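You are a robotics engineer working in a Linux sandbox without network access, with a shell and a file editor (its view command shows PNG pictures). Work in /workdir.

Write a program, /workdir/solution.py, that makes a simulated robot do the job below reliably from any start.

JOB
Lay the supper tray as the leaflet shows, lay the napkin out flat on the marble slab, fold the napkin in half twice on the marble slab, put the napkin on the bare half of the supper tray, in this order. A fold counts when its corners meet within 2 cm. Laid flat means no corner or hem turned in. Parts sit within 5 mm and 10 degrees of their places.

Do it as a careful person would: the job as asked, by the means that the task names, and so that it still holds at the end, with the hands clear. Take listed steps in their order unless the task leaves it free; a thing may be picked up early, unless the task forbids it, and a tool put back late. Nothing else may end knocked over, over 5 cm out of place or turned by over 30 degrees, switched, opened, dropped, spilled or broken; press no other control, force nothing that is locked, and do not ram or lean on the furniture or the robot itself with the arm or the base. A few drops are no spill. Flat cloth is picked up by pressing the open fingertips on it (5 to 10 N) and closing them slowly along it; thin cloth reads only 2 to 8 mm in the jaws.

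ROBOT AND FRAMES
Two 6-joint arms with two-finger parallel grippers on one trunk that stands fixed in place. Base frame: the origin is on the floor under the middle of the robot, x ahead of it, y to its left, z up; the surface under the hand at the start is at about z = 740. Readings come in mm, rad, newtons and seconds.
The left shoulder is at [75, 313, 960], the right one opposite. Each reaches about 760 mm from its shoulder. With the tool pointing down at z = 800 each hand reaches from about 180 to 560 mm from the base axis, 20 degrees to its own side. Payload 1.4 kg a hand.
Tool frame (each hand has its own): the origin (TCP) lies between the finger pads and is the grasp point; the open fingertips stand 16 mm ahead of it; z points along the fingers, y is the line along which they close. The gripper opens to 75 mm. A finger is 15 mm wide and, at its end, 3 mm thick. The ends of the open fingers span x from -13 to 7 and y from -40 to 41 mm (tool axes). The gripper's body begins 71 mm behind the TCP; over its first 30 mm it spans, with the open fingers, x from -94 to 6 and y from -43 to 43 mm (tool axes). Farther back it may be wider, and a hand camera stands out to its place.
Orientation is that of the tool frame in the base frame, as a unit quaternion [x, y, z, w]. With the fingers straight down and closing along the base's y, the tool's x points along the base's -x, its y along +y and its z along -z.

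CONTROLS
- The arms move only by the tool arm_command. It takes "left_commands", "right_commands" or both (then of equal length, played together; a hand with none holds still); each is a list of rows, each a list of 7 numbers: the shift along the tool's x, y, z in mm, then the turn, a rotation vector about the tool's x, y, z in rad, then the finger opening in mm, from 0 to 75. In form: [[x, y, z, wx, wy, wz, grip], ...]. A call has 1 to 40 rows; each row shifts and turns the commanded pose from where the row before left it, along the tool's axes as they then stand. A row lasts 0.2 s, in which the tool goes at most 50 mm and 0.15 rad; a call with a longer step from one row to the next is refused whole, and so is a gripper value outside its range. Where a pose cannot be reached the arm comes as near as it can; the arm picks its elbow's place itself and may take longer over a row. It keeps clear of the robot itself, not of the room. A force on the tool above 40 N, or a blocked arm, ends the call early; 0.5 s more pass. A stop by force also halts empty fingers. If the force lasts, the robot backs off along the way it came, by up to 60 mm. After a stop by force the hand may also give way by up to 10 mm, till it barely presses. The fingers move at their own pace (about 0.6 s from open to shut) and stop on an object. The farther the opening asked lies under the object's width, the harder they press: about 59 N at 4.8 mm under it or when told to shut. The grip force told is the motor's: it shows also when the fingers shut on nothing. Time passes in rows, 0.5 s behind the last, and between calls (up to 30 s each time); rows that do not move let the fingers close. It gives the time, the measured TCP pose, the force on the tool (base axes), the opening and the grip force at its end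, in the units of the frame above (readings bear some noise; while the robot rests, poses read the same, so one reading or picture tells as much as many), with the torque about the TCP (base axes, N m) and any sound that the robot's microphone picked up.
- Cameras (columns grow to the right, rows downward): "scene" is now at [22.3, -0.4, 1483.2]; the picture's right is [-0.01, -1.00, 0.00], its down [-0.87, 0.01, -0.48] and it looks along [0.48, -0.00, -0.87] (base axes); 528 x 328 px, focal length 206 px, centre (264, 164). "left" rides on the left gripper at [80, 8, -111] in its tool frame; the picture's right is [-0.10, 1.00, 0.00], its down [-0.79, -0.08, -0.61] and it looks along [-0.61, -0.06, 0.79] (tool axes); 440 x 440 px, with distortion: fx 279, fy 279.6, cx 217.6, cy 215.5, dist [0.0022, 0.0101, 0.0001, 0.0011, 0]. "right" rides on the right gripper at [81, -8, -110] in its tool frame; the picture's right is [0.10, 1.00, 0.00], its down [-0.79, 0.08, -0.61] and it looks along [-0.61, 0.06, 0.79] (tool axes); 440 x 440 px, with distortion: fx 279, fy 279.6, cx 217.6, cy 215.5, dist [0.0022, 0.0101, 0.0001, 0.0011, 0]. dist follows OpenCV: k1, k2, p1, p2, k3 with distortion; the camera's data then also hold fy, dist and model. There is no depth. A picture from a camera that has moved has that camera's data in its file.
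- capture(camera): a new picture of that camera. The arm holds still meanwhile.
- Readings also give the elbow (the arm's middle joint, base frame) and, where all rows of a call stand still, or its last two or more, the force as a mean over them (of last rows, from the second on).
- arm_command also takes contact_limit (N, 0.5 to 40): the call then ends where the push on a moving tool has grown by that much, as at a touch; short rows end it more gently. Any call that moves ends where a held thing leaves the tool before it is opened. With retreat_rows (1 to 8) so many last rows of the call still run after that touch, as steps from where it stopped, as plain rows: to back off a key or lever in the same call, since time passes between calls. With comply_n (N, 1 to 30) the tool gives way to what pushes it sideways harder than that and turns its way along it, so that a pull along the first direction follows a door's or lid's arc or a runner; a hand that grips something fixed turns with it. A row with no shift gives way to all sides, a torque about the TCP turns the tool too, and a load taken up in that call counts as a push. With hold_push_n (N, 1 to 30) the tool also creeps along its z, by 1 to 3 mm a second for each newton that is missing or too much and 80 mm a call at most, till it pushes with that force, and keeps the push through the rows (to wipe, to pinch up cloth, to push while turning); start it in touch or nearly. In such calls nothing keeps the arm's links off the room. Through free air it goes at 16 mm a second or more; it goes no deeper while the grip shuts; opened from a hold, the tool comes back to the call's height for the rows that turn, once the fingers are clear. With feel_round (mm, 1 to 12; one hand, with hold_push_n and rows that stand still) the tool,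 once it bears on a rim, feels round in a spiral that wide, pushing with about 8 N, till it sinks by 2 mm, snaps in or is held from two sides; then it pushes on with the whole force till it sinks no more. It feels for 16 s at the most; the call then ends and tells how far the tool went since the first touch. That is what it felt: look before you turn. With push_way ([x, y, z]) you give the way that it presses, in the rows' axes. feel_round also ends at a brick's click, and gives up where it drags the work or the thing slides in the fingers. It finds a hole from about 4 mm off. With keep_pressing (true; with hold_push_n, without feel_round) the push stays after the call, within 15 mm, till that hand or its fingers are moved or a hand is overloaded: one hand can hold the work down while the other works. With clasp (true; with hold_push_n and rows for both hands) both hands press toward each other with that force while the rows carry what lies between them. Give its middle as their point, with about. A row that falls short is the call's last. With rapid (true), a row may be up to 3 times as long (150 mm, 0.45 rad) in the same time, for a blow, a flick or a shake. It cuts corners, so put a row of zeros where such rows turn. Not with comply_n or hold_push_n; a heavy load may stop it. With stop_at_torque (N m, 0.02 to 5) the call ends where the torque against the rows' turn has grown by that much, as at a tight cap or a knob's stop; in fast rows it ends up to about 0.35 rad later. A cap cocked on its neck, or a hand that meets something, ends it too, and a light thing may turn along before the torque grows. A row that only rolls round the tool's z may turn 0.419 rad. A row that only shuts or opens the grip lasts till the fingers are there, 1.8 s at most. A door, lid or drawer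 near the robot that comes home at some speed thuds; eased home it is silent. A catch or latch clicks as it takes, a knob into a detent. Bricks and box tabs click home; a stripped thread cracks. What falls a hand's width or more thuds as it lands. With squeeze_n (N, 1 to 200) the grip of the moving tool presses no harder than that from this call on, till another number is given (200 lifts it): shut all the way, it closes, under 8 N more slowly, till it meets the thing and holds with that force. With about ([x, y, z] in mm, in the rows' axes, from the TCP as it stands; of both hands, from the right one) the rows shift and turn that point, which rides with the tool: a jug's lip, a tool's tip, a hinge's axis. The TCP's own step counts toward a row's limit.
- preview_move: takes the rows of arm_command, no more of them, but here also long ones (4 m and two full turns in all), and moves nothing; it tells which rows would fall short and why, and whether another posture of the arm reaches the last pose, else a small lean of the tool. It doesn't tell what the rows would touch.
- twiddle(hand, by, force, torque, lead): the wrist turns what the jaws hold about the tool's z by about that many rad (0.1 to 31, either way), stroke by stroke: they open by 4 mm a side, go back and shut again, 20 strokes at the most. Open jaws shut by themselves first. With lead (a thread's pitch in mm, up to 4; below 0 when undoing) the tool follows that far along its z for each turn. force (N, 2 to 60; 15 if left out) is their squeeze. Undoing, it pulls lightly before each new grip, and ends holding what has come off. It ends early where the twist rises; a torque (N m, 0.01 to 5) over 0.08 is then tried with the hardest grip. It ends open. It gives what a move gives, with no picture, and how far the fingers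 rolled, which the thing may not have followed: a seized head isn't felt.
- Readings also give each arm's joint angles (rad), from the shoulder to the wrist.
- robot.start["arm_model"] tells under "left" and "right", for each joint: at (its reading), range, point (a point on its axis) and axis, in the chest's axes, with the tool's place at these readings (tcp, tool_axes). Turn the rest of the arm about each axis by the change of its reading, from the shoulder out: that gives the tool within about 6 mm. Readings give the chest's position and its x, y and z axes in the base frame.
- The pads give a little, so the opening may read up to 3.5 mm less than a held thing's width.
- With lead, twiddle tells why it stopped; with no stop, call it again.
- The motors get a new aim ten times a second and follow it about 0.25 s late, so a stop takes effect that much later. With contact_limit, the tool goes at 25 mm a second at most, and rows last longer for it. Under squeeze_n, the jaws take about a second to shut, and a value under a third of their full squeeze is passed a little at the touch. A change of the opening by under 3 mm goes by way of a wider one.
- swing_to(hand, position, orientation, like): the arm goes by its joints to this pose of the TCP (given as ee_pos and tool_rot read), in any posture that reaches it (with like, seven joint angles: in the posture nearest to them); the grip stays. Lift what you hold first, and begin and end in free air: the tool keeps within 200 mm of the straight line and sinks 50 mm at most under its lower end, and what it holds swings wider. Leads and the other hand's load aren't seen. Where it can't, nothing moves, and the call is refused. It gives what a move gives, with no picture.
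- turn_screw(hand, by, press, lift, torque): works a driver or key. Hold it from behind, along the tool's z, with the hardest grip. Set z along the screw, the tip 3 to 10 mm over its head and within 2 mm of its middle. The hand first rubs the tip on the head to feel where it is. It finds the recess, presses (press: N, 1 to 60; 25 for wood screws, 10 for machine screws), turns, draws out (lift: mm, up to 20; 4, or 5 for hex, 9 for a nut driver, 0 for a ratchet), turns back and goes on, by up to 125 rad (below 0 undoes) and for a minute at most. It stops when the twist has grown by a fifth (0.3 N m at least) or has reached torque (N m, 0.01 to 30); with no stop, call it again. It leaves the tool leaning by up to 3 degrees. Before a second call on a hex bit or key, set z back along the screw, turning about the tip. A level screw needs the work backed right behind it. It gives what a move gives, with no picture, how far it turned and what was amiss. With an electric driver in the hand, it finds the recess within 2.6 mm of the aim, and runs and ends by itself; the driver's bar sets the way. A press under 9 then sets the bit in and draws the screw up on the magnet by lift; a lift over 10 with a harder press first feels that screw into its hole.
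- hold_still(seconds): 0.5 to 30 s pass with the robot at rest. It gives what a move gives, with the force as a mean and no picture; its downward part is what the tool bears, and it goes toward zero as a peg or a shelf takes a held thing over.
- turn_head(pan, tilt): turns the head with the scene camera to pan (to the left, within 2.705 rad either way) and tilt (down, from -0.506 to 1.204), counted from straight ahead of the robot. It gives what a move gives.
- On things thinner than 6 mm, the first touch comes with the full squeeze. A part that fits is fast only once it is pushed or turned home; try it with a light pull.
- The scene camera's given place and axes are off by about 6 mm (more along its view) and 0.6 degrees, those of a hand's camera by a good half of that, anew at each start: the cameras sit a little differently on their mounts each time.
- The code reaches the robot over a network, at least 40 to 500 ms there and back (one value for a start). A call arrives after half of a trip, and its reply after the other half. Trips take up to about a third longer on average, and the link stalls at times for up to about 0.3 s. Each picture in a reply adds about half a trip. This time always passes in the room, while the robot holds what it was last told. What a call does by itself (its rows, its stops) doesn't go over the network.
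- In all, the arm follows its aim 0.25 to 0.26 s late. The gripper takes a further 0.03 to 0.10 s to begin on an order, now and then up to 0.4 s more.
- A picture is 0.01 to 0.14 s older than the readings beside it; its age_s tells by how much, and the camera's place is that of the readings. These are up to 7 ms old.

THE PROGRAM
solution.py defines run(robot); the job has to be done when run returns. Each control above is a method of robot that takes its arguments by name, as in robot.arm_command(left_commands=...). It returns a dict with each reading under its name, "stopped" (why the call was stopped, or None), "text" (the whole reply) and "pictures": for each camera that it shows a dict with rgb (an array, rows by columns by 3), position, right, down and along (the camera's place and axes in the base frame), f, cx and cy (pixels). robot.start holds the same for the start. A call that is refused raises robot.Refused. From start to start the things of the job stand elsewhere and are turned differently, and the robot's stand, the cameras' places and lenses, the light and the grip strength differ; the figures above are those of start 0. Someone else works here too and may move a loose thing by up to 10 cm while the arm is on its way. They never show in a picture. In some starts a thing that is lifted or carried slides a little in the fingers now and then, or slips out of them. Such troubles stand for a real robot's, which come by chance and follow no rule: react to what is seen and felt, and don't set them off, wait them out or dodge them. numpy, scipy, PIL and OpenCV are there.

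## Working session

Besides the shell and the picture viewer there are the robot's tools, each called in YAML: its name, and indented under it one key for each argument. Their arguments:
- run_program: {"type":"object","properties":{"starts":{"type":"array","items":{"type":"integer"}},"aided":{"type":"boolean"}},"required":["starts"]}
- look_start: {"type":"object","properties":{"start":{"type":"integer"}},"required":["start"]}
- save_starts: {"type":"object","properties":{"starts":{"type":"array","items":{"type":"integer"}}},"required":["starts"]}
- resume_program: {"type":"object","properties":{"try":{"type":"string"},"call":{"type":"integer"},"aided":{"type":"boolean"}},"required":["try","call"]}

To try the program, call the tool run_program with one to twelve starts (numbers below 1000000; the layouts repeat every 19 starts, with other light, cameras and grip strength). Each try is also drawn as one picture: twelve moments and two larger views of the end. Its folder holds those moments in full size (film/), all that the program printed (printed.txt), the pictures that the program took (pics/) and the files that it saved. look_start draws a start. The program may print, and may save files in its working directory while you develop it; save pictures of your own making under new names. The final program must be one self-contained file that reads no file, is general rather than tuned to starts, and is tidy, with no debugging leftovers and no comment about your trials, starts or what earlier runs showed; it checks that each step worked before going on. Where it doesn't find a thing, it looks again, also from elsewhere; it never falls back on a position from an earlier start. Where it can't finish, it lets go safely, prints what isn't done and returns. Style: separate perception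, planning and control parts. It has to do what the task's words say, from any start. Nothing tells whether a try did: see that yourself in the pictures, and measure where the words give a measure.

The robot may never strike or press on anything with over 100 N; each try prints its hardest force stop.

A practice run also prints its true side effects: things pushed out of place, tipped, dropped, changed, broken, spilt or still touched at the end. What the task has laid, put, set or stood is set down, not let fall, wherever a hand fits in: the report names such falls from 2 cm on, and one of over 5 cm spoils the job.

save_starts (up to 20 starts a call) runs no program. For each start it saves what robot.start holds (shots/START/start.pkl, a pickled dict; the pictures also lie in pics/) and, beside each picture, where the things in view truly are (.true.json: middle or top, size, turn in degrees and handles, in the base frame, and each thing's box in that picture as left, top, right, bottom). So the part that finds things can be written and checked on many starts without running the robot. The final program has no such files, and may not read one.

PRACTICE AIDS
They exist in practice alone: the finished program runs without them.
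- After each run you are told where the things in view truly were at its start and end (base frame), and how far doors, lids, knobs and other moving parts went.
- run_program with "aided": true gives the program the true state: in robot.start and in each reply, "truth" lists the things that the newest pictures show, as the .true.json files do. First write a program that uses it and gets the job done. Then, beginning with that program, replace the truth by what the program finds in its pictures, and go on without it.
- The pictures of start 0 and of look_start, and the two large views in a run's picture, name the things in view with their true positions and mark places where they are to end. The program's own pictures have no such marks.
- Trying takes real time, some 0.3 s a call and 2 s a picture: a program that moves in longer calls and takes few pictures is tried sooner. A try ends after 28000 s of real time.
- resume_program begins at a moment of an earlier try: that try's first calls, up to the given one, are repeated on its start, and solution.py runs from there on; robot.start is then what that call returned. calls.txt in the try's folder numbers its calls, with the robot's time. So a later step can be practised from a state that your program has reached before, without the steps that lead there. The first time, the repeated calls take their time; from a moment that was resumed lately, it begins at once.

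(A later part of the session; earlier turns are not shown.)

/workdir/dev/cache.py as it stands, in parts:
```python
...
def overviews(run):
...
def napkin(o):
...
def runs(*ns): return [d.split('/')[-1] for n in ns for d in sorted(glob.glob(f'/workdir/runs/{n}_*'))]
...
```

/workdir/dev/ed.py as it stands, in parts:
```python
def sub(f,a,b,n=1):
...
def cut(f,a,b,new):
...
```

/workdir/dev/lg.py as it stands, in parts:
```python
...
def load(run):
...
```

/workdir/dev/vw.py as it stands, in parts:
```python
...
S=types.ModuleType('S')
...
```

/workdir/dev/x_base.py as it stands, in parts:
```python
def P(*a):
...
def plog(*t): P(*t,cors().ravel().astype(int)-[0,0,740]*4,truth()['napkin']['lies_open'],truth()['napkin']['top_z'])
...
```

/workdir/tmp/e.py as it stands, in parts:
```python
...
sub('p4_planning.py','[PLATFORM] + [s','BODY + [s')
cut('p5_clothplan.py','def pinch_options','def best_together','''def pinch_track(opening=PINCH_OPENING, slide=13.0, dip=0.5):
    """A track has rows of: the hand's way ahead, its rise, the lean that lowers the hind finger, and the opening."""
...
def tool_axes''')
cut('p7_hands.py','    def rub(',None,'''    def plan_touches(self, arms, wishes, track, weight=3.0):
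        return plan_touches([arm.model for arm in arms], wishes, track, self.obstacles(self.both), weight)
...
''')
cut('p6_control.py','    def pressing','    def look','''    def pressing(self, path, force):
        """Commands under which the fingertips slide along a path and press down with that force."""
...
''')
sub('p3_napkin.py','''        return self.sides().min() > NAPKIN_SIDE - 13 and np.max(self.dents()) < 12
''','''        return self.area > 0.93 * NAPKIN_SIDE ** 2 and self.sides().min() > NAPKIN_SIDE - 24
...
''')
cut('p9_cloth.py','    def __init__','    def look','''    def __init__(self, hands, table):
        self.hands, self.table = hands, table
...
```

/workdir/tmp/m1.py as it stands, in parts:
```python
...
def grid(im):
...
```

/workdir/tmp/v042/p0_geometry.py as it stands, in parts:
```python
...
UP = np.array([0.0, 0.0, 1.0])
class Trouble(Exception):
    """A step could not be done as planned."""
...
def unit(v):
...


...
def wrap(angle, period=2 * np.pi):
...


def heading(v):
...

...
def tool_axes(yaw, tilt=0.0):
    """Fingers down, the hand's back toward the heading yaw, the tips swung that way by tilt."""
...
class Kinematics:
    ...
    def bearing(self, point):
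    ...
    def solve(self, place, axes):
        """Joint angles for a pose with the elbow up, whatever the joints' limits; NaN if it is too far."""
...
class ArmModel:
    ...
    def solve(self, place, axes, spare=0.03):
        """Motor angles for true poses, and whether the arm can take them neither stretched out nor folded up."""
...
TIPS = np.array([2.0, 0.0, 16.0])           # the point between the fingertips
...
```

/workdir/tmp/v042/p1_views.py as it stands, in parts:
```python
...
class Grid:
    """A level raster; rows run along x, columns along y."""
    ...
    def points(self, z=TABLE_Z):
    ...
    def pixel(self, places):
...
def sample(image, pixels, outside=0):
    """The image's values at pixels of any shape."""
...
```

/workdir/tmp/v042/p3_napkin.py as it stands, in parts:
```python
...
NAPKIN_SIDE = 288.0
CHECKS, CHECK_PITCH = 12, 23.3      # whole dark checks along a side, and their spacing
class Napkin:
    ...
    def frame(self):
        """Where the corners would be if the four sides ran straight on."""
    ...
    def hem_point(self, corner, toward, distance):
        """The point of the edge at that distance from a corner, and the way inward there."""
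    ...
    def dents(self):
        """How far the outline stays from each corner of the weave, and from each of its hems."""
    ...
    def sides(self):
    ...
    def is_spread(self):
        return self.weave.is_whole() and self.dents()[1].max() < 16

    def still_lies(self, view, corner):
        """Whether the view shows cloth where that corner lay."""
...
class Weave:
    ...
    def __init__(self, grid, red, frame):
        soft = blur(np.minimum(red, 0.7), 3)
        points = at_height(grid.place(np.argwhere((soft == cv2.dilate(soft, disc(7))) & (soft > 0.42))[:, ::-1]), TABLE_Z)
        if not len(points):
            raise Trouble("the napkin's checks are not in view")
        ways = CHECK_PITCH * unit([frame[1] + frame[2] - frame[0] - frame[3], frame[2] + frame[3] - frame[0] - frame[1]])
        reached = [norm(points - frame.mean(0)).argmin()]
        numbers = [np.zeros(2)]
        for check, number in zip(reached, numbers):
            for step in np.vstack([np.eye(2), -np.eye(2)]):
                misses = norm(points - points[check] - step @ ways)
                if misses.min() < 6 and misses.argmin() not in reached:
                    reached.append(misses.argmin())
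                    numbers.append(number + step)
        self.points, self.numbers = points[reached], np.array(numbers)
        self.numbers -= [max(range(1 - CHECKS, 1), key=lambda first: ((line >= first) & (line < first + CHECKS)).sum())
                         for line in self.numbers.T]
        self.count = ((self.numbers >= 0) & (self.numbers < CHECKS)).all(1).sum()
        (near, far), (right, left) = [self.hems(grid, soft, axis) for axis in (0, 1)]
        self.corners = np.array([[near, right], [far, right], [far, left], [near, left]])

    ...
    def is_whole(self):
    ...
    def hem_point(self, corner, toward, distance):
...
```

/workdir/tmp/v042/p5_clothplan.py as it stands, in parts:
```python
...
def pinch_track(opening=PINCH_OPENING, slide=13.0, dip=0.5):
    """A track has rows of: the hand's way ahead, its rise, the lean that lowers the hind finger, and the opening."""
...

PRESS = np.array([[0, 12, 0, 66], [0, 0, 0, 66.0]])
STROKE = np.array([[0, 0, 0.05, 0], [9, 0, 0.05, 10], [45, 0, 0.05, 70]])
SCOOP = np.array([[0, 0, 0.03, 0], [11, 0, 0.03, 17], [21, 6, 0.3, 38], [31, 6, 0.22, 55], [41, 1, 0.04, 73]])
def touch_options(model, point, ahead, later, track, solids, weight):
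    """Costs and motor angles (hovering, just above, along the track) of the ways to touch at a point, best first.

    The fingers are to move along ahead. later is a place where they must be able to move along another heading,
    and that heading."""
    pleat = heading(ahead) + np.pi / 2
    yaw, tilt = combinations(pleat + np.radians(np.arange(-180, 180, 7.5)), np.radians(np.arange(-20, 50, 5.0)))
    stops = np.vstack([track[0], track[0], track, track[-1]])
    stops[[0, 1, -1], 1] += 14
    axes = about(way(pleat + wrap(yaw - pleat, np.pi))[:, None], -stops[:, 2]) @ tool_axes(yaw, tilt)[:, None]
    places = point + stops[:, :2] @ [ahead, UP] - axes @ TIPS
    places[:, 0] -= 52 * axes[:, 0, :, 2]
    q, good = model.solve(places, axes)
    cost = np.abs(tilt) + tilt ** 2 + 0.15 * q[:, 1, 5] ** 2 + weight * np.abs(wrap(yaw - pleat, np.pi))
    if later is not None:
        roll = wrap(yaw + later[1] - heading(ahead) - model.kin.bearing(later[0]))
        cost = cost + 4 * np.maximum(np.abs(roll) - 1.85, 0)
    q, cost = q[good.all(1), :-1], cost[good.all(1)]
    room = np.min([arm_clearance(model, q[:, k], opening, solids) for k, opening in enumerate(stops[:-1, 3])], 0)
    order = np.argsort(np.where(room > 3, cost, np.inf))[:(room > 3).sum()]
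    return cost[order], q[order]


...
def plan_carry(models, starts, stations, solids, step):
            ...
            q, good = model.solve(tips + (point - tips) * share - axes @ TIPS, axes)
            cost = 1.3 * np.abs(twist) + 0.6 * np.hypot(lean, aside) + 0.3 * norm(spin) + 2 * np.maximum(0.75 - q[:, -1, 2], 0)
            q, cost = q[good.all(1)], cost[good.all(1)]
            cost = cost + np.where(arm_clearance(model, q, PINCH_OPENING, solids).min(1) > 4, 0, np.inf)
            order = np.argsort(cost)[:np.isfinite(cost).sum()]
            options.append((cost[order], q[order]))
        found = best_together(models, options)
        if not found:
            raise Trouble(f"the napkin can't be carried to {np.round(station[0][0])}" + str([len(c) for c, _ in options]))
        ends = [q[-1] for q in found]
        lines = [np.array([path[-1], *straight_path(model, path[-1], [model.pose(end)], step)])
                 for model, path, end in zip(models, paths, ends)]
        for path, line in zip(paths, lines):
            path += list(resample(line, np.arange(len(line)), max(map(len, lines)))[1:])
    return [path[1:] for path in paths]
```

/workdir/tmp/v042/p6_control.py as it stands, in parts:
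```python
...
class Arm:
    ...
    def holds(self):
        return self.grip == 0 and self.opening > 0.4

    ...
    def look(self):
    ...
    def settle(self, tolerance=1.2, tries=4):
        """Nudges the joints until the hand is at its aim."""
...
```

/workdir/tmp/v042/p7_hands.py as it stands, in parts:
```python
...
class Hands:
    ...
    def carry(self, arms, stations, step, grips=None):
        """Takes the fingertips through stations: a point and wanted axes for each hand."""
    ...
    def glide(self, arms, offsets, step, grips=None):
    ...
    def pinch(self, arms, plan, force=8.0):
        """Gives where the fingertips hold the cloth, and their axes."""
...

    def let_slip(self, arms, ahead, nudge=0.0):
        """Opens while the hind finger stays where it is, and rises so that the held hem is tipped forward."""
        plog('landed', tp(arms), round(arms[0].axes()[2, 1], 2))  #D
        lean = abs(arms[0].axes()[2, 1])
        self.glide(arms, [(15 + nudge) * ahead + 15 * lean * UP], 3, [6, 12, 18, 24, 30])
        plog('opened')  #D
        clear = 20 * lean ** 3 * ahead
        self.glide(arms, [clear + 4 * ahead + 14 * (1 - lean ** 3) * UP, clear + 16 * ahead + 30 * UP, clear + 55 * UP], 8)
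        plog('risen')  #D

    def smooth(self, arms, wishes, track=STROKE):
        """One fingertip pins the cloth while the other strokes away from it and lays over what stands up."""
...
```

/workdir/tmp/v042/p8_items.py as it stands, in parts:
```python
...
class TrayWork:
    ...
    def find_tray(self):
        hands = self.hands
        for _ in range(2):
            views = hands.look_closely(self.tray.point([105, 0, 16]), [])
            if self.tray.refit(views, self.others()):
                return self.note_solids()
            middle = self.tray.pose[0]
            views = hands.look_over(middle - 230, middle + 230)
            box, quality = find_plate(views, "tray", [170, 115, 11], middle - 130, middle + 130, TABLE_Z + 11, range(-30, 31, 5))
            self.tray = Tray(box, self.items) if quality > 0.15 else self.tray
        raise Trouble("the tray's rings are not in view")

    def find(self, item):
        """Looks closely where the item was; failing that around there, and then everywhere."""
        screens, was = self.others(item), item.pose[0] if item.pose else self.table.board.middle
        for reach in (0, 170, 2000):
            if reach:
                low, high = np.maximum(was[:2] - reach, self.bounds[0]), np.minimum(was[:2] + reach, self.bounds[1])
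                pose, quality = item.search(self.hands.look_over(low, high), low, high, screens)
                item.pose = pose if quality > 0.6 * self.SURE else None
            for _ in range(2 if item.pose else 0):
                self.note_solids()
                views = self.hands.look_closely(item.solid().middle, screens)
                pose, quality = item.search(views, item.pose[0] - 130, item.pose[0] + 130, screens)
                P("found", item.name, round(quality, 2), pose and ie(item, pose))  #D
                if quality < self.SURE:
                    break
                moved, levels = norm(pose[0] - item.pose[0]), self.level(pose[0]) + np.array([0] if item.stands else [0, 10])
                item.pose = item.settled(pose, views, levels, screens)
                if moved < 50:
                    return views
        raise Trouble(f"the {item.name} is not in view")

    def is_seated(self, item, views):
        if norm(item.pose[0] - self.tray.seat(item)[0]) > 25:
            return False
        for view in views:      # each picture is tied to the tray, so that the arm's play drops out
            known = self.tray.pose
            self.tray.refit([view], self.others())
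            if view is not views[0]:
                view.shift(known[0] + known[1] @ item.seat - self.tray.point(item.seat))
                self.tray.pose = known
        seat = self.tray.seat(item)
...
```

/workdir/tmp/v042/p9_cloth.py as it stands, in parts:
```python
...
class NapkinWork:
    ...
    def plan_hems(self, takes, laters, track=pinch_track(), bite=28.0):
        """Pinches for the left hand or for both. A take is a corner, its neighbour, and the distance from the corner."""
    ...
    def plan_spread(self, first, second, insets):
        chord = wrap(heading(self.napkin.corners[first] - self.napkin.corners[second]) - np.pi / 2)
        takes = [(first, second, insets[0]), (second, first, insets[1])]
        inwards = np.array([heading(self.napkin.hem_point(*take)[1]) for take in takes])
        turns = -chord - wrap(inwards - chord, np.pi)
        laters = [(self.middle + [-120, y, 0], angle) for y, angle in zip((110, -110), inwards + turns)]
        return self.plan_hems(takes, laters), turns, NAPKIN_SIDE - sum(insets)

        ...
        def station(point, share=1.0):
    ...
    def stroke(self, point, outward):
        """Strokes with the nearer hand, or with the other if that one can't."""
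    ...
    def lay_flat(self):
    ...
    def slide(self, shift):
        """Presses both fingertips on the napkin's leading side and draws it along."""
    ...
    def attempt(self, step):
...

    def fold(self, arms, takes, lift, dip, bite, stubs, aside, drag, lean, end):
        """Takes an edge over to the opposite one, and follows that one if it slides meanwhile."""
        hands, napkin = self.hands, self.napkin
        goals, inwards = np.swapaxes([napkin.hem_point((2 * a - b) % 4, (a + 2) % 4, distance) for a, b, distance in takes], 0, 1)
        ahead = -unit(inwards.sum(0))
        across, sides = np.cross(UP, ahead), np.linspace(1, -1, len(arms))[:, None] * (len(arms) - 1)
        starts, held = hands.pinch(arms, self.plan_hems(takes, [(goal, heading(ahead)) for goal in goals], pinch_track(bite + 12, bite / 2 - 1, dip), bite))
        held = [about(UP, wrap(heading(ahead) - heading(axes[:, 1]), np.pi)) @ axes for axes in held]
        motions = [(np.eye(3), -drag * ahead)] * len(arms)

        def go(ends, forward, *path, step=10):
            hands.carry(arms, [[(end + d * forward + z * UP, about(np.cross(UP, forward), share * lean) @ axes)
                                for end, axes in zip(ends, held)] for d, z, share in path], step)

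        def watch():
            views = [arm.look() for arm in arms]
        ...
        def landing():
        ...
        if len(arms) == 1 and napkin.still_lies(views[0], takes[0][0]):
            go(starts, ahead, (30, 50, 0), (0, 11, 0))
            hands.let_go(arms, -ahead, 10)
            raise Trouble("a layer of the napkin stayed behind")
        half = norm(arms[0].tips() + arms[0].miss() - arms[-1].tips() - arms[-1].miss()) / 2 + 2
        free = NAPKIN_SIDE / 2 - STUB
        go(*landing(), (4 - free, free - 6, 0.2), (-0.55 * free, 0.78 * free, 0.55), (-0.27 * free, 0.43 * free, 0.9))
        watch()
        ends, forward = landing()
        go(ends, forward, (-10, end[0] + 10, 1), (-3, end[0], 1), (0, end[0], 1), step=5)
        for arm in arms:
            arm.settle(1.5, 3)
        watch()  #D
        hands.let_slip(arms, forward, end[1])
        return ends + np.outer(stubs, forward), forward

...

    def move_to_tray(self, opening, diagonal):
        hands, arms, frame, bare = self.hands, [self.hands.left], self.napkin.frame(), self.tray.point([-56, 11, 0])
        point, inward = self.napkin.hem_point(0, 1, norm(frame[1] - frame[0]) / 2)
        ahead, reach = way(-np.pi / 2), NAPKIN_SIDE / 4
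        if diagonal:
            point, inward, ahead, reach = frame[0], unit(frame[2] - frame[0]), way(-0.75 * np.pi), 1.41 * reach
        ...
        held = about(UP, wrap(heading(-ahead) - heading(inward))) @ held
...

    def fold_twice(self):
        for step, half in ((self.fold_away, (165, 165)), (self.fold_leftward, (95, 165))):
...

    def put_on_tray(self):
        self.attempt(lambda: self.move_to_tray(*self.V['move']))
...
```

View /workdir/tmp/a.png

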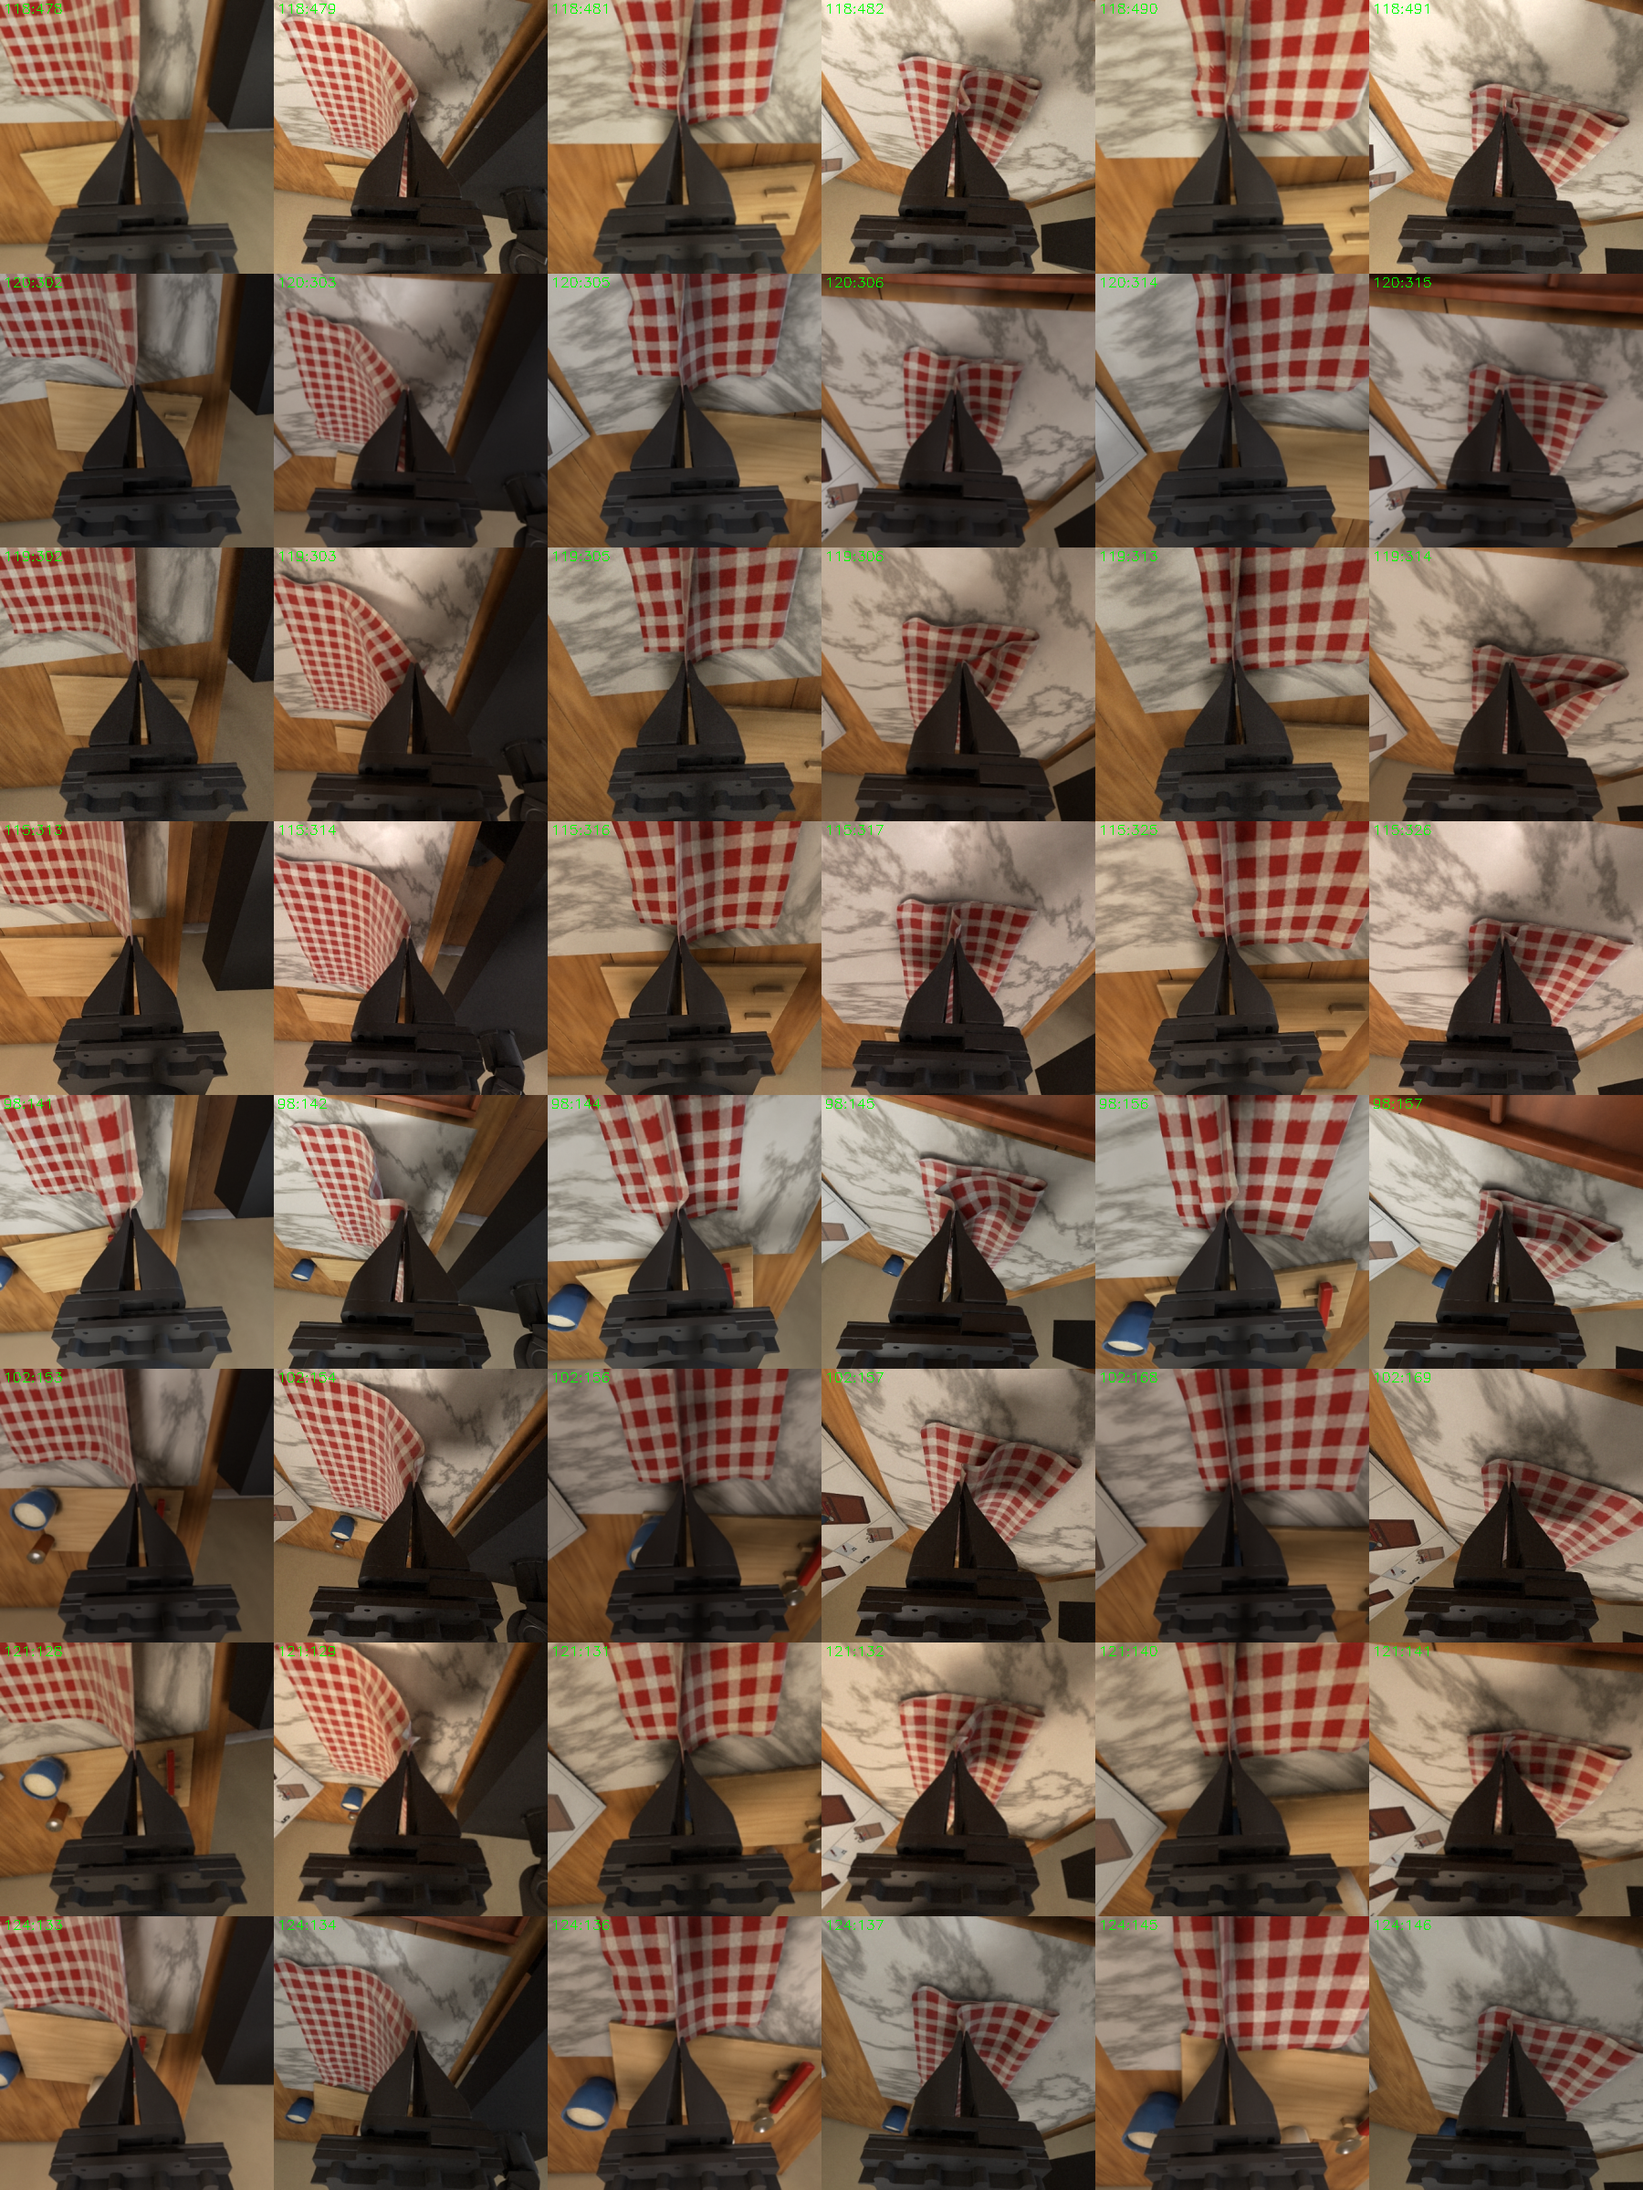

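```bash
cd /workdir && for d in runs/03[6]_* runs/042_*; do grep -B1 "STAGE flat" $d/out.txt | head -1 | cut -c1-140; done; python3 - <<'E'
import pickle,glob,json,numpy as np
for s in range(19):
    T={}
    for f in glob.glob(f'/workdir/shots/{s}/pics/*.true.json'):
        j=json.load(open(f));j=j if isinstance(j,list) else j.get('things',j)
        for t in j: T[t['name']]=t
    if not T: continue
    c=lambda n:np.array(T[n]['centre'][:2]) if n in T else np.array([0,0])
    sl=c('supper tray')+[15,330]
    print(s,sl.round(),[tuple((c(n)-sl).round().astype(int).tolist()) for n in('pudding cup','cream bottle','cinnamon shaker','pudding spoon')])
E
```

```text
108 LOOK 0.99 [294 284 282 291] 144 [10  6  6 12  4  7  2  7] [539 431  10 261 430  15 261 138   1 549 156  17] 0.97 757.0
132 LOOK 0.95 [287 290 275 279] 144 [ 6  6  7 11  5  3  3  6] [520 432   1 248 424  16 231 144   8 521 154  14] 0.96 756.0
109 LOOK 0.97 [284 291 285 283] 144 [6 9 5 9 6 2 3 4] [535 415   1 258 435  15 227 148   1 508 138  19] 0.96 759.0
115 LOOK 0.97 [286 286 285 285] 144 [ 7 11  6 10  5  4  3  6] [520 291  11 248 269  24 257 -12   6 525  26  19] 0.95 764.0
123 LOOK 0.94 [287 281 268 286] 142 [ 8  5  2 11  8  3  4 13] [521 377   7 254 354  15 257  67   8 535  94  15] 0.93 755.0
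105 LOOK 0.97 [287 286 278 292] 144 [ 9  7  6 11  4  4  2  7] [527 433   8 255 420  16 259 131   1 541 153  12] 0.95 756.0
125 LOOK 0.97 [285 287 281 287] 143 [14  5  4 15 10  4  2 10] [519 451   1 251 400  14 290 116   1 565 174  14] 0.97 755.0
104 LOOK 0.98 [287 291 286 283] 144 [ 6  2  9 11  7  3  3  3] [532 413  16 260 424  16 248 136   8 529 140  21] 0.96 761.0
  File "solution.py", line 2276, in run
119 LOOK 0.98 [298 286 276 284] 144 [ 7  3  7 10  3  8  3  8] [529 289   3 253 278  16 257 -13   1 544  10  17] 0.97 757.0
115 LOOK 0.97 [289 292 278 281] 144 [ 9 10  4  8  6  4  4  5] [523 368  13 248 348  16 259  62   2 545 100  15] 0.97 756.0
115 LOOK 0.99 [292 286 280 291] 144 [7 6 5 9 5 7 3 7] [529 441   9 240 419  13 260 126   4 544 159  10] 0.97 753.0
287 LOOK 0.98 [292 290 282 284] 144 [11  0  6  7  5  5  2  4] [532 349   1 254 328  17 274  40   1 550  76  22] 0.96 762.0
293 LOOK 0.98 [293 279 278 295] 144 [11 14  6  0  8  4  2  5] [517 333  12 238 343  13 234  53   7 517  61  15] 0.96 755.0
469 LOOK 0.97 [294 285 275 290] 144 [11  2  6 12  5  7  3  7] [522 431   8 249 417  16 254 131   8 538 160  17] 0.95 757.0
285 LOOK 0.99 [291 291 285 283] 144 [8 6 1 8 7 3 2 5] [521 378   4 233 391  12 214 108  16 495  96  16] 0.97 756.0
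281 LOOK 0.98 [289 291 281 284] 144 [11  3  4  8  5  6  2  6] [530 363   1 250 378  15 225  94   6 502  77   9] 0.95 755.0
353 LOOK 0.94 [293 287 257 287] 144 [ 9 10 10 12  4  8  4  5] [543 442  11 275 437  17 257 162   7 540 168  13] 0.94 757.0
435 LOOK 0.92 [265 288 273 285] 141 [17 17 12  5  4 15  3 16] [518 364   2 234 338  12 300  59  18 537  76  11] 0.9 758.0
376 LOOK 0.99 [293 292 276 293] 144 [14  8  7  6  7 10  6  5] [538 332   8 255 365  11 231  79   1 500  58  23] 0.96 763.0
364 LOOK 0.97 [288 295 283 279] 144 [12  4  1  1  8 10  2  4] [548 377   3 259 390   2 247  99   1 532  99  20] 0.96 760.0
322 LOOK 0.97 [290 282 279 288] 143 [7 6 7 9 3 4 3 7] [530 348   1 255 347  16 249  58   1 535  68  12] 0.94 756.0
267 LOOK 0.98 [291 286 273 293] 144 [10  5  3  8  4  3  3 10] [521 408   7 250 393  16 250 104   1 537 125  10] 0.98 756.0
0 [365. 180.] [(77, 174), (-32, 408), (-18, 248), (-125, 293)]
1 [415. 180.] [(62, 396), (-119, 182), (-50, 168), (-115, 312)]
2 [365. 330.] [(135, 259), (-69, 377), (33, 382), (-145, 336)]
3 [415. 330.] [(156, 278), (-7, 416), (-78, 396), (-110, 265)]
4 [365. 280.] [(-43, 155), (-48, 392), (28, 394), (-115, 316)]
5 [365. 230.] [(63, 194), (-45, 357), (-12, 155), (-126, 344)]
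6 [365. 230.] [(-26, 160), (50, 234), (-33, 386), (-120, 309)]
7 [365. 280.] [(74, 218), (-67, 399), (98, 316), (-131, 287)]
8 [365. 130.] [(-6, 414), (-365, -130), (83, 270), (-107, 255)]
9 [465. 280.] [(-27, 396), (215, 135), (20, 150), (-118, 283)]
10 [365. 230.] [(158, 259), (-22, 315), (6, 398), (-101, 264)]
11 [415. 180.] [(5, 177), (34, 354), (-35, 165), (-125, 293)]
12 [365. 230.] [(59, 215), (-10, 289), (-28, 128), (-145, 231)]
13 [365. 230.] [(31, 311), (-34, 217), (-189, 311), (-121, 273)]
14 [365. 280.] [(2, 310), (130, 368), (138, 231), (-148, 296)]
15 [365. 230.] [(46, 181), (-14, 423), (14, 278), (-116, 311)]
16 [415. 180.] [(-221, 338), (-6, 254), (-16, 159), (-148, 311)]
17 [415. 180.] [(12, 419), (116, 291), (-104, 181), (-104, 311)]
18 [365. 230.] [(-95, 161), (12, 178), (32, 393), (-91, 321)]
```

```bash
cd /workdir/dev && cat > t_even.py <<'E'
from cache import *
norm=S.norm;R=[]
def even(N,point):
    F=N.frame();ways=S.unit([F[1]+F[2]-F[0]-F[3],F[2]+F[3]-F[0]-F[1]])
    pts=S.Grid(point-24,point+24).points().reshape(-1,3);v=S.sample(N.pattern,N.grid.pixel(pts));v=(v-v.mean())/v.std()
    return np.abs(v@np.exp(2j*np.pi/S.CHECK_PITCH*pts@ways.T)).min()/len(v)
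for r in runs(*sys.argv[1:]):
    if not os.path.exists(f'/workdir/runs/{r}/log.pkl'): continue
    A=overviews(r);fl=[o for o in A if o['stage']=='flat']
    for o in [o for o in A if o['stage']=='fold2'][:1]:
        C=fl[0]['C'];I=np.argsort(S.heading(C-C.mean(0))%(2*np.pi));C=o['C'][I];N=napkin(o);F=N.frame();d=S.unit(F[0]-F[2])
        R.append((norm(C[3]-C[0]),f"{r[9:]:>4} {(C[3]-C[0]).round()} {(C[2]-C[0]).round()} {N.sides().astype(int)} {N.weave.count} {np.array([even(N,F[2]+k*d) for k in(45,65,85,105,140)])}"))
for r in sorted(R): print(r[1])
E
python3 t_even.py 033 035 036 042; python3 - <<'E'
import pickle
L=[l for l in pickle.load(open('/workdir/runs/042_start125/log.pkl','rb')) if not l[0].startswith('note')]
print([L[i][2].get('right_opening') for i in range(522,536)])
E
```

```text
 124 [ 1. -1.  2.] [ 8. 12.  0.] [152 155 160 146] 43 [0.39 0.45 0.43 0.41 0.33]
 115 [ 3. -3. -1.] [-3.  8.  0.] [152 148 156 144] 41 [0.4  0.44 0.45 0.44 0.41]
 143 [ 2. -4.  3.] [ 5. -1.  2.] [148 140 150 150] 42 [0.46 0.45 0.4  0.45 0.48]
 126 [-1.  2.  5.] [-3.  6.  0.] [157 145 146 141] 42 [0.46 0.47 0.47 0.47 0.43]
 109 [-4. -6.  3.] [-5.  2.  3.] [149 147 144 145] 40 [0.44 0.47 0.42 0.45 0.48]
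  51 [ 3. -5.  7.] [ 2.  5. 11.] [150 142 148 145] 39 [0.42 0.39 0.44 0.44 0.42]
 119 [-9.  3.  5.] [ 2.  4. 14.] [145 149 147 136] 39 [0.39 0.4  0.47 0.47 0.47]
 141 [-6.  4.  8.] [-13.  18.   4.] [151 151 146 144] 42 [0.4  0.44 0.37 0.43 0.19]
 122 [-6.  3.  9.] [ 6. 12. 14.] [152 142 154 138] 34 [0.29 0.4  0.41 0.42 0.4 ]
 128 [-10.   9.   5.] [-21.  29.  -2.] [149 167 147 150] 41 [0.38 0.42 0.44 0.38 0.46]
 132 [-8. -2. 15.] [-11.  -1.  17.] [148 142 145 144] 40 [0.43 0.46 0.45 0.47 0.48]
  46 [-17.  -5.   2.] [-20.  13.  -1.] [149 156 143 141] 44 [0.38 0.41 0.47 0.48 0.33]
  45 [-14.  -8.  12.] [ 5. -6.  6.] [147 159 147 143] 40 [0.22 0.44 0.46 0.45 0.33]
 129 [-16.  -7.  11.] [-11.  12.   0.] [145 151 144 143] 43 [0.13 0.09 0.32 0.42 0.46]
  55 [-11.   7.  17.] [-1.  7. 19.] [144 143 144 149] 39 [0.47 0.48 0.48 0.48 0.45]
 103 [-19. -10.   4.] [ -7. -12.  -1.] [146 149 147 153] 48 [0.36 0.48 0.47 0.47 0.47]
  52 [ -7. -12.  17.] [ 7. -7. 14.] [148 153 147 146] 48 [0.33 0.44 0.47 0.47 0.46]
 147 [-11. -12.  16.] [-9.  0. 13.] [152 144 153 144] 47 [0.43 0.43 0.4  0.42 0.44]
  90 [-14. -20.   9.] [ 21. -20.   0.] [148 150 160 157] 49 [0.26 0.39 0.47 0.47 0.46]
 118 [-21.   9.  15.] [0. 9. 9.] [143 143 144 143] 40 [0.45 0.44 0.46 0.45 0.46]
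  79 [  6. -27.   1.] [ 13. -19.  -1.] [151 157 154 147] 38 [0.24 0.43 0.45 0.42 0.42]
 136 [-21.  11.  16.] [-12.  15.  14.] [148 138 157 151] 39 [0.31 0.4  0.42 0.46 0.45]
 121 [-23.  14.  18.] [-20.  26.   0.] [149 152 158 141] 39 [0.4  0.38 0.44 0.46 0.46]
 120 [-29.  -1.  20.] [  6. -10.   0.] [148 147 158 147] 35 [0.18 0.37 0.32 0.39 0.42]
 130 [-34.  -3.  12.] [-28.   9.   1.] [141 149 155 143] 41 [0.27 0.4  0.41 0.42 0.34]
  71 [-45. -16.   1.] [ -5. -10.   9.] [138 167 154 161] 43 [0.23 0.32 0.28 0.24 0.27]
 125 [ 13. -41.  24.] [-151. -127.   -2.] [321 132  57 314] 1 [0.1  0.19 0.21 0.2  0.07]
 117 [-32. -56.  26.] [ 0. 28.  9.] [147 157 140 145] 42 [0.31 0.18 0.26 0.32 0.37]
 114 [-22. -70.  36.] [-1.  9.  2.] [153 153 147 139] 36 [0.05 0.12 0.29 0.42 0.35]
 135 [-38. -73.  15.] [7. 4. 5.] [147 139 144 147] 40 [0.22 0.07 0.32 0.43 0.46]
  40 [-46. -71.  44.] [ 9.  6. 11.] [153 154 140 149] 44 [0.41 0.18 0.09 0.24 0.36]
 123 [-56. -77.  18.] [15. -2. 10.] [145 147 143 144] 42 [0.41 0.35 0.05 0.31 0.36]
 105 [  24. -123.   15.] [  44. -102.   22.] [189 188 135 135] 3 [0.33 0.25 0.14 0.11 0.09]
  70 [-109.  -88.   14.] [-54. -10.   3.] [148 143 138 147] 36 [0.32 0.4  0.35 0.25 0.35]
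  98 [  -1. -142.   -1.] [-29. -48.   3.] [157 215 123 144] 11 [0.25 0.26 0.13 0.12 0.06]
  78 [  19. -179.   -2.] [-10. -20.   1.] [178 233 147 151] 18 [0.3  0.37 0.2  0.04 0.05]
  83 [  32. -180.   -2.] [8. 0. 9.] [175 230 145 146] 1 [0.13 0.19 0.08 0.06 0.08]
  84 [  49. -191.    0.] [ 9. -1.  9.] [165 219 134 152] 1 [0.04 0.08 0.1  0.07 0.01]
  86 [   9. -205.    0.] [-8. -4.  8.] [166 234 142 151] 1 [0.14 0.16 0.14 0.04 0.13]
 102 [  37. -214.    0.] [-23. -17.   5.] [171 246 147 163] 2 [0.1  0.1  0.07 0.02 0.04]
[39.9, 0.7, 0.7, 0.7, None, None, 0.7, None, None, 0.7, 0.7, 0.7, 0.7, 0.7]
```

```bash
cd /workdir/dev && cat ed.py fake.py && python3 - <<'E'
from ed import *
sub('p6_control.py','self.opening > 0.4','self.opening > 0.95')
sub('p3_napkin.py','''        return self.weave.is_whole() and self.dents()[1].max() < 16
''','''        return self.weave.is_whole() and self.dents()[1].max() < 14 and self.sides()[0] > 275

    def evenness(self, corner, *distances):
        """How plainly the checks show on the way in from a corner: about 0.45 where the cloth is smooth."""
        frame = self.frame()
        ways = unit(frame[[(corner + 1) % 4, corner - 1]] - frame[corner])
        patch = Grid([-24, -24], [24, 24]).points(0).reshape(-1, 3)
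        shades = sample(self.pattern, self.grid.pixel(frame[corner] + np.outer(distances, unit(ways.sum(0)))[:, None] + patch))
        shades = unit(shades - shades.mean(1, keepdims=True)) / len(patch) ** 0.5
        return np.abs(shades @ np.exp(2j * np.pi * patch @ self.weave.ways.T / CHECK_PITCH ** 2)).min()

    def is_folded(self, times):
        wanted = np.tile([NAPKIN_SIDE / 2, NAPKIN_SIDE / times], 2) + 2
        return np.abs(self.sides() - wanted).max() < 20 and min(self.evenness(corner, 65, 85) for corner in (times, 2)) > 0.2
''')
sub('p3_napkin.py','ways = CHECK_PITCH * unit(','ways = self.ways = CHECK_PITCH * unit(')
sub('p5_clothplan.py','''PRESS = np.array([[0, 12, 0, 66], [0, 0, 0, 66.0]])
''','')
sub('p5_clothplan.py','''later is a place where they must be able to move along another heading,
    and that heading."""''','''later is a place where they must be able to move along another heading,
    that heading, and the cost of having to lean otherwise there."""''')
sub('p5_clothplan.py','''        roll = wrap(yaw + later[1] - heading(ahead) - model.kin.bearing(later[0]))
        cost = cost + 4 * np.maximum(np.abs(roll) - 1.85, 0)
''','''        place, later_yaw = later[0], yaw + later[1] - heading(ahead)
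        then, reached = model.solve(place - tool_axes(later_yaw, tilt) @ TIPS, tool_axes(later_yaw, tilt))
        roll = wrap(later_yaw - model.kin.bearing(place))
        cost = cost + 4 * np.maximum(np.abs(roll) - 1.85, 0) + later[2] * ~(reached & (then[:, 2] > 0.75))
''')
sub('p5_clothplan.py','''raise Trouble(f"the napkin can't be carried to {np.round(station[0][0])}" + str([len(c) for c, _ in options]))''','''P("carry", np.round(station[0][0]), [len(c) for c, _ in options])  #D
            raise Trouble("the napkin can't be carried there")''')
f='p9_cloth.py'
sub(f,'[-120, y, 0], angle) for','[-120, y, 0], angle, 0) for')
cut(f,'    def fold(self, arms','        held = [about','''    def fold(self, arms, takes, lift, drag, bite, dip, stubs, aside, lean):
        """Takes an edge over to the opposite one, and follows that one if it slides meanwhile."""
        hands, napkin = self.hands, self.napkin
        goals, inwards = np.swapaxes([napkin.hem_point((2 * a - b) % 4, (a + 2) % 4, distance) for a, b, distance in takes], 0, 1)
        ahead = -unit(inwards.sum(0))
        across, sides = np.cross(UP, ahead), np.linspace(1, -1, len(arms))[:, None] * (len(arms) - 1)
        laters = [(goal - (drag + 20) * ahead + 20 * UP, heading(ahead), 2) for goal in goals]
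        starts, held = hands.pinch(arms, self.plan_hems(takes, laters, pinch_track(bite + 12, bite / 2 - 1, dip), bite))
''')
cut(f,'''        watch()
        ends, forward = landing()''','    def move_to_tray','''        watch()
        for _ in range(2):
            ends, forward = landing()
            go(ends, forward, (-10, 27, 1), (-3, 17, 1), (0, 17, 1), step=5)
            for arm in arms:
                arm.settle(1.5, 3)
            watch()
            P('SLID', (landing()[0] - ends) @ forward)  #D
            if ((landing()[0] - ends) @ forward).max() < 5:
                break
        hands.let_slip(arms, forward)
        return ends + np.outer(stubs, forward), forward

    def fold_away(self):
        """The first fold: both hands take the near hem to the far one."""
        hands, near = self.hands, self.napkin.frame()[:, 0].min()
        if near < 243:
            self.slide(np.array([258 - near, 0, 0]))
            self.look()
        hems, forward = self.fold(hands.both, [(3, 0, 16), (0, 3, 24)], lift=[(0, 25, 0), (0, 80, 0), (0, 160, 0), (15, 124, 0)],
                                  drag=92, bite=self.V['bite1'], dip=0.5, stubs=(18, 33), aside=2, lean=0)
        self.attempt(lambda: hands.smooth(hands.both, [(hem - 60 * forward + UP, forward) for hem in hems]))
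        self.look(hems.mean(0) - 70 * forward, (95, 165))
        P('OVER', ((self.napkin.frame()[[2, 1]] - hems) @ np.c_[forward, np.cross(UP, forward)]).ravel() - [0, 16, 0, -24], self.napkin.is_folded(1))  #D
        P('STAGE fold1')  #D

    def fold_leftward(self):
        """The second fold: the left hand takes both layers of the right edge to the left one."""
        (hem,), forward = self.fold([self.hands.left], [(0, 1, self.V['inset'])], lift=[(0, 25, 0), (30, 62, 0), (80, 85, 0)],
                                    drag=0, bite=self.V['bite2'], dip=2, stubs=(31,), aside=0, lean=1.1)
        napkin = self.look(hem - 70 * forward, (95, 95))
        P('STAGE fold2')  #D
        point, inward = napkin.hem_point(2, 3, 25)
        outward = unit(0.6 * np.cross(UP, inward) - inward)
        for distance in (115, 55) if napkin.evenness(2, 65, 85) < 0.27 else (60,):
            self.stroke(point - distance * outward + 2 * UP, outward)
        self.look(napkin.middle + 15 * outward, (95, 95))
        P('STAGE ironed', self.napkin.is_folded(2))  #D

    def turn_back(self):
        """Takes the top right corner of the halved napkin back toward the robot; the outer finger passes over the lower hem."""
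        hands, arms, napkin = self.hands, [self.hands.left], self.napkin
        (start,), (held,) = hands.pinch(arms, self.plan_hems([(1, 0, 22)], [None], pinch_track(40, 13, self.V['undip'])))
        back = napkin.frame()[0] - napkin.frame()[1]
        hands.glide(arms, [15 * UP, 0.3 * back + 80 * UP], 10)
        plog('lifted')  #D
        if not napkin.still_lies(hands.left.look(), 1):
            hands.carry(arms, [[(start + 12 * UP, held)]], 10)
            raise Trouble("both layers came up")
        end = np.maximum(start + 1.7 * back, [235, -np.inf, 0])
        hands.carry(arms, [[(point, held)] for point in (start + 0.8 * back + 170 * UP, end + 150 * UP, end + 20 * UP)], 15)
        hands.glide(arms, [30 * UP, 80 * UP], 10, [15, 30, 45])

''')
cut(f,'    def fold_twice','    def put_on_tray','''    def fold_neatly(self, step, times):
        """Tries a fold for as long as the napkin lies ready for it; tells whether it came out well."""
        for _ in range(3):
            if self.attempt(step):
                return self.napkin.is_folded(times)
            if not (self.look().is_spread() if times == 1 else self.look().is_folded(1)):
                break
        return False

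    def fold_twice(self):
        for _ in range(4):
            if self.fold_neatly(self.fold_away, 1) and self.fold_neatly(self.fold_leftward, 2):
                return
            self.lay_flat()
        raise Trouble("the napkin's corners don't meet")

''')
sub('p7_hands.py','def let_slip(self, arms, ahead, nudge=0.0):','def let_slip(self, arms, ahead):')
sub('p7_hands.py','(15 + nudge) * ahead','18 * ahead')
E
```

```text
def sub(f,a,b,n=1):
    f='/workdir/dev/'+f;s=open(f).read();assert a in s,(f,a);open(f,'w').write(s.replace(a,b,n))
def cut(f,a,b,new):
    f='/workdir/dev/'+f;s=open(f).read();i=s.index(a);j=s.index(b,i) if b else len(s);open(f,'w').write(s[:i]+new+s[j:])
# kinematic stand-in for dry runs of the planning code
import sys,pickle,json,glob,numpy as np,os
sys.path.insert(0,'/workdir');import solution as S
from scipy.spatial.transform import Rotation
class Fake:
    class Refused(Exception):pass
    def __init__(s,n):
        s.start=pickle.load(open(f'/workdir/shots/{n}/start.pkl','rb'))
        s.start['truth']=sum([json.load(open(f))['things'] for f in glob.glob(f'/workdir/shots/{n}/pics/*.true.json')],[])
        s.k={h:S.Kinematics(s.start,h) for h in('left','right')};s.p={h:s.k[h].pose(s.k[h].at) for h in s.k};s.r=dict(s.start);s.t=0
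    def rep(s):
        for h in s.k: s.r[h+'_joint angles']=np.insert(s.k[h].solve(*s.p[h]),2,0)
        return dict(s.r,pictures={})
    def swing_to(s,hand,position,orientation,like=None): s.p[hand]=np.array(position),Rotation.from_quat(orientation).as_matrix();return s.rep()
    def arm_command(s,**kw):
        for h in s.k:
            for r in kw.get(h+'_commands',[]):
                p,R=s.p[h];s.p[h]=p+R@r[:3],R@S.turn(r[3:6]);s.r[h+'_opening']=max(r[6],1.5*(p[2]<770 or s.r[h+'_opening']==1.5))
        return s.rep()
    def capture(s,camera): return s.start
    def hold_still(s,seconds): return s.rep()
S.Calibration.solve=lambda s:0;S.Calibration.add=lambda s,v:0
import cv2
ST=[0]
S.Napkin.still_lies=lambda *a:False
S.Napkin.still_lies=lambda *a:False
for nm in('draw_out','spread','fold','move_to_tray'): S.after(S.NapkinWork,nm,lambda *a:ST.__setitem__(0,ST[0]+1))
S.Napkin.motion=lambda s,v,a,R,t:(R,t)
def survey(H):
    T=S.truth();t=np.array(T['supper tray']['centre']);tb=H.table=S.Table.__new__(S.Table);B=S.Box
    tb.tray=B(t,[170,115,11]);tb.slab=B(t+[15,330,-12],[200,200,0]);tb.board=B(T['serving board']['centre'],[135,80,5]);tb.leaflet=B(t+[330,330,120],[148,210,1],S.about([0,1,0],-1.1));tb.wall=B(t+[0,1125,0],[2000,200,2000]);tb.unknown=B(t-[0,830,0],[600,500,160])
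    return tb,[]
S.survey=survey
def look(s,*a,old=S.NapkinWork.look):
    m=s.middle[:2]-[6+110*(ST[0]>3),0] if ST[0]<6 else a[0][:2];sl=s.slab[:2];h=144;S.truth()['napkin']['lies_open']=1
    sq=lambda a,b,c,d:m+np.array([[a,c],[b,c],[b,d],[a,d]])
    poly=[sl+np.array([[-68,-119],[60,-20],[35,75],[-150,40],[-150,-20],[-125,-80]]),m+np.array([[-20,-90],[120,30],[125,170],[-70,140],[-75,0]]),sq(-h,h,-h,110),sq(-h,h,-h,h),sq(0,h,-h,h),sq(0,h,0,h),sq(-72,72,-72,72)][ST[0]]
    def mosaic(v,pts,l):
        im=np.zeros(pts.shape[:2],'f4');cv2.fillPoly(im,[np.int32(poly-pts[0,0,:2])[:,::-1].copy()],1);u=(pts[...,:2]-m+h)/23.3;return np.float32(im*(.17+.7*(np.sin(np.pi*u)**2).prod(-1))),im>-1
    S.mosaic=mosaic;return old(s,*a)
S.NapkinWork.look=look
os.chdir('/workdir/tmp')
for n in sys.argv[1:]:
    ST[0]=int(os.environ.get('ST',0));open('out.txt','w');F=Fake(int(n));F.start['time_s']=9*ST[0];S.run(F);t=open('out.txt').read();print(n,[l.split(')] [')[0].replace('1.5, ','').replace('pinch ','') for l in t.split('\n') if ' pinch ' in l or 'TROUB' in l],t[t.find('Traceback'):][-900:])
os.system('rm -rf /workdir/tmp/lock*')
```

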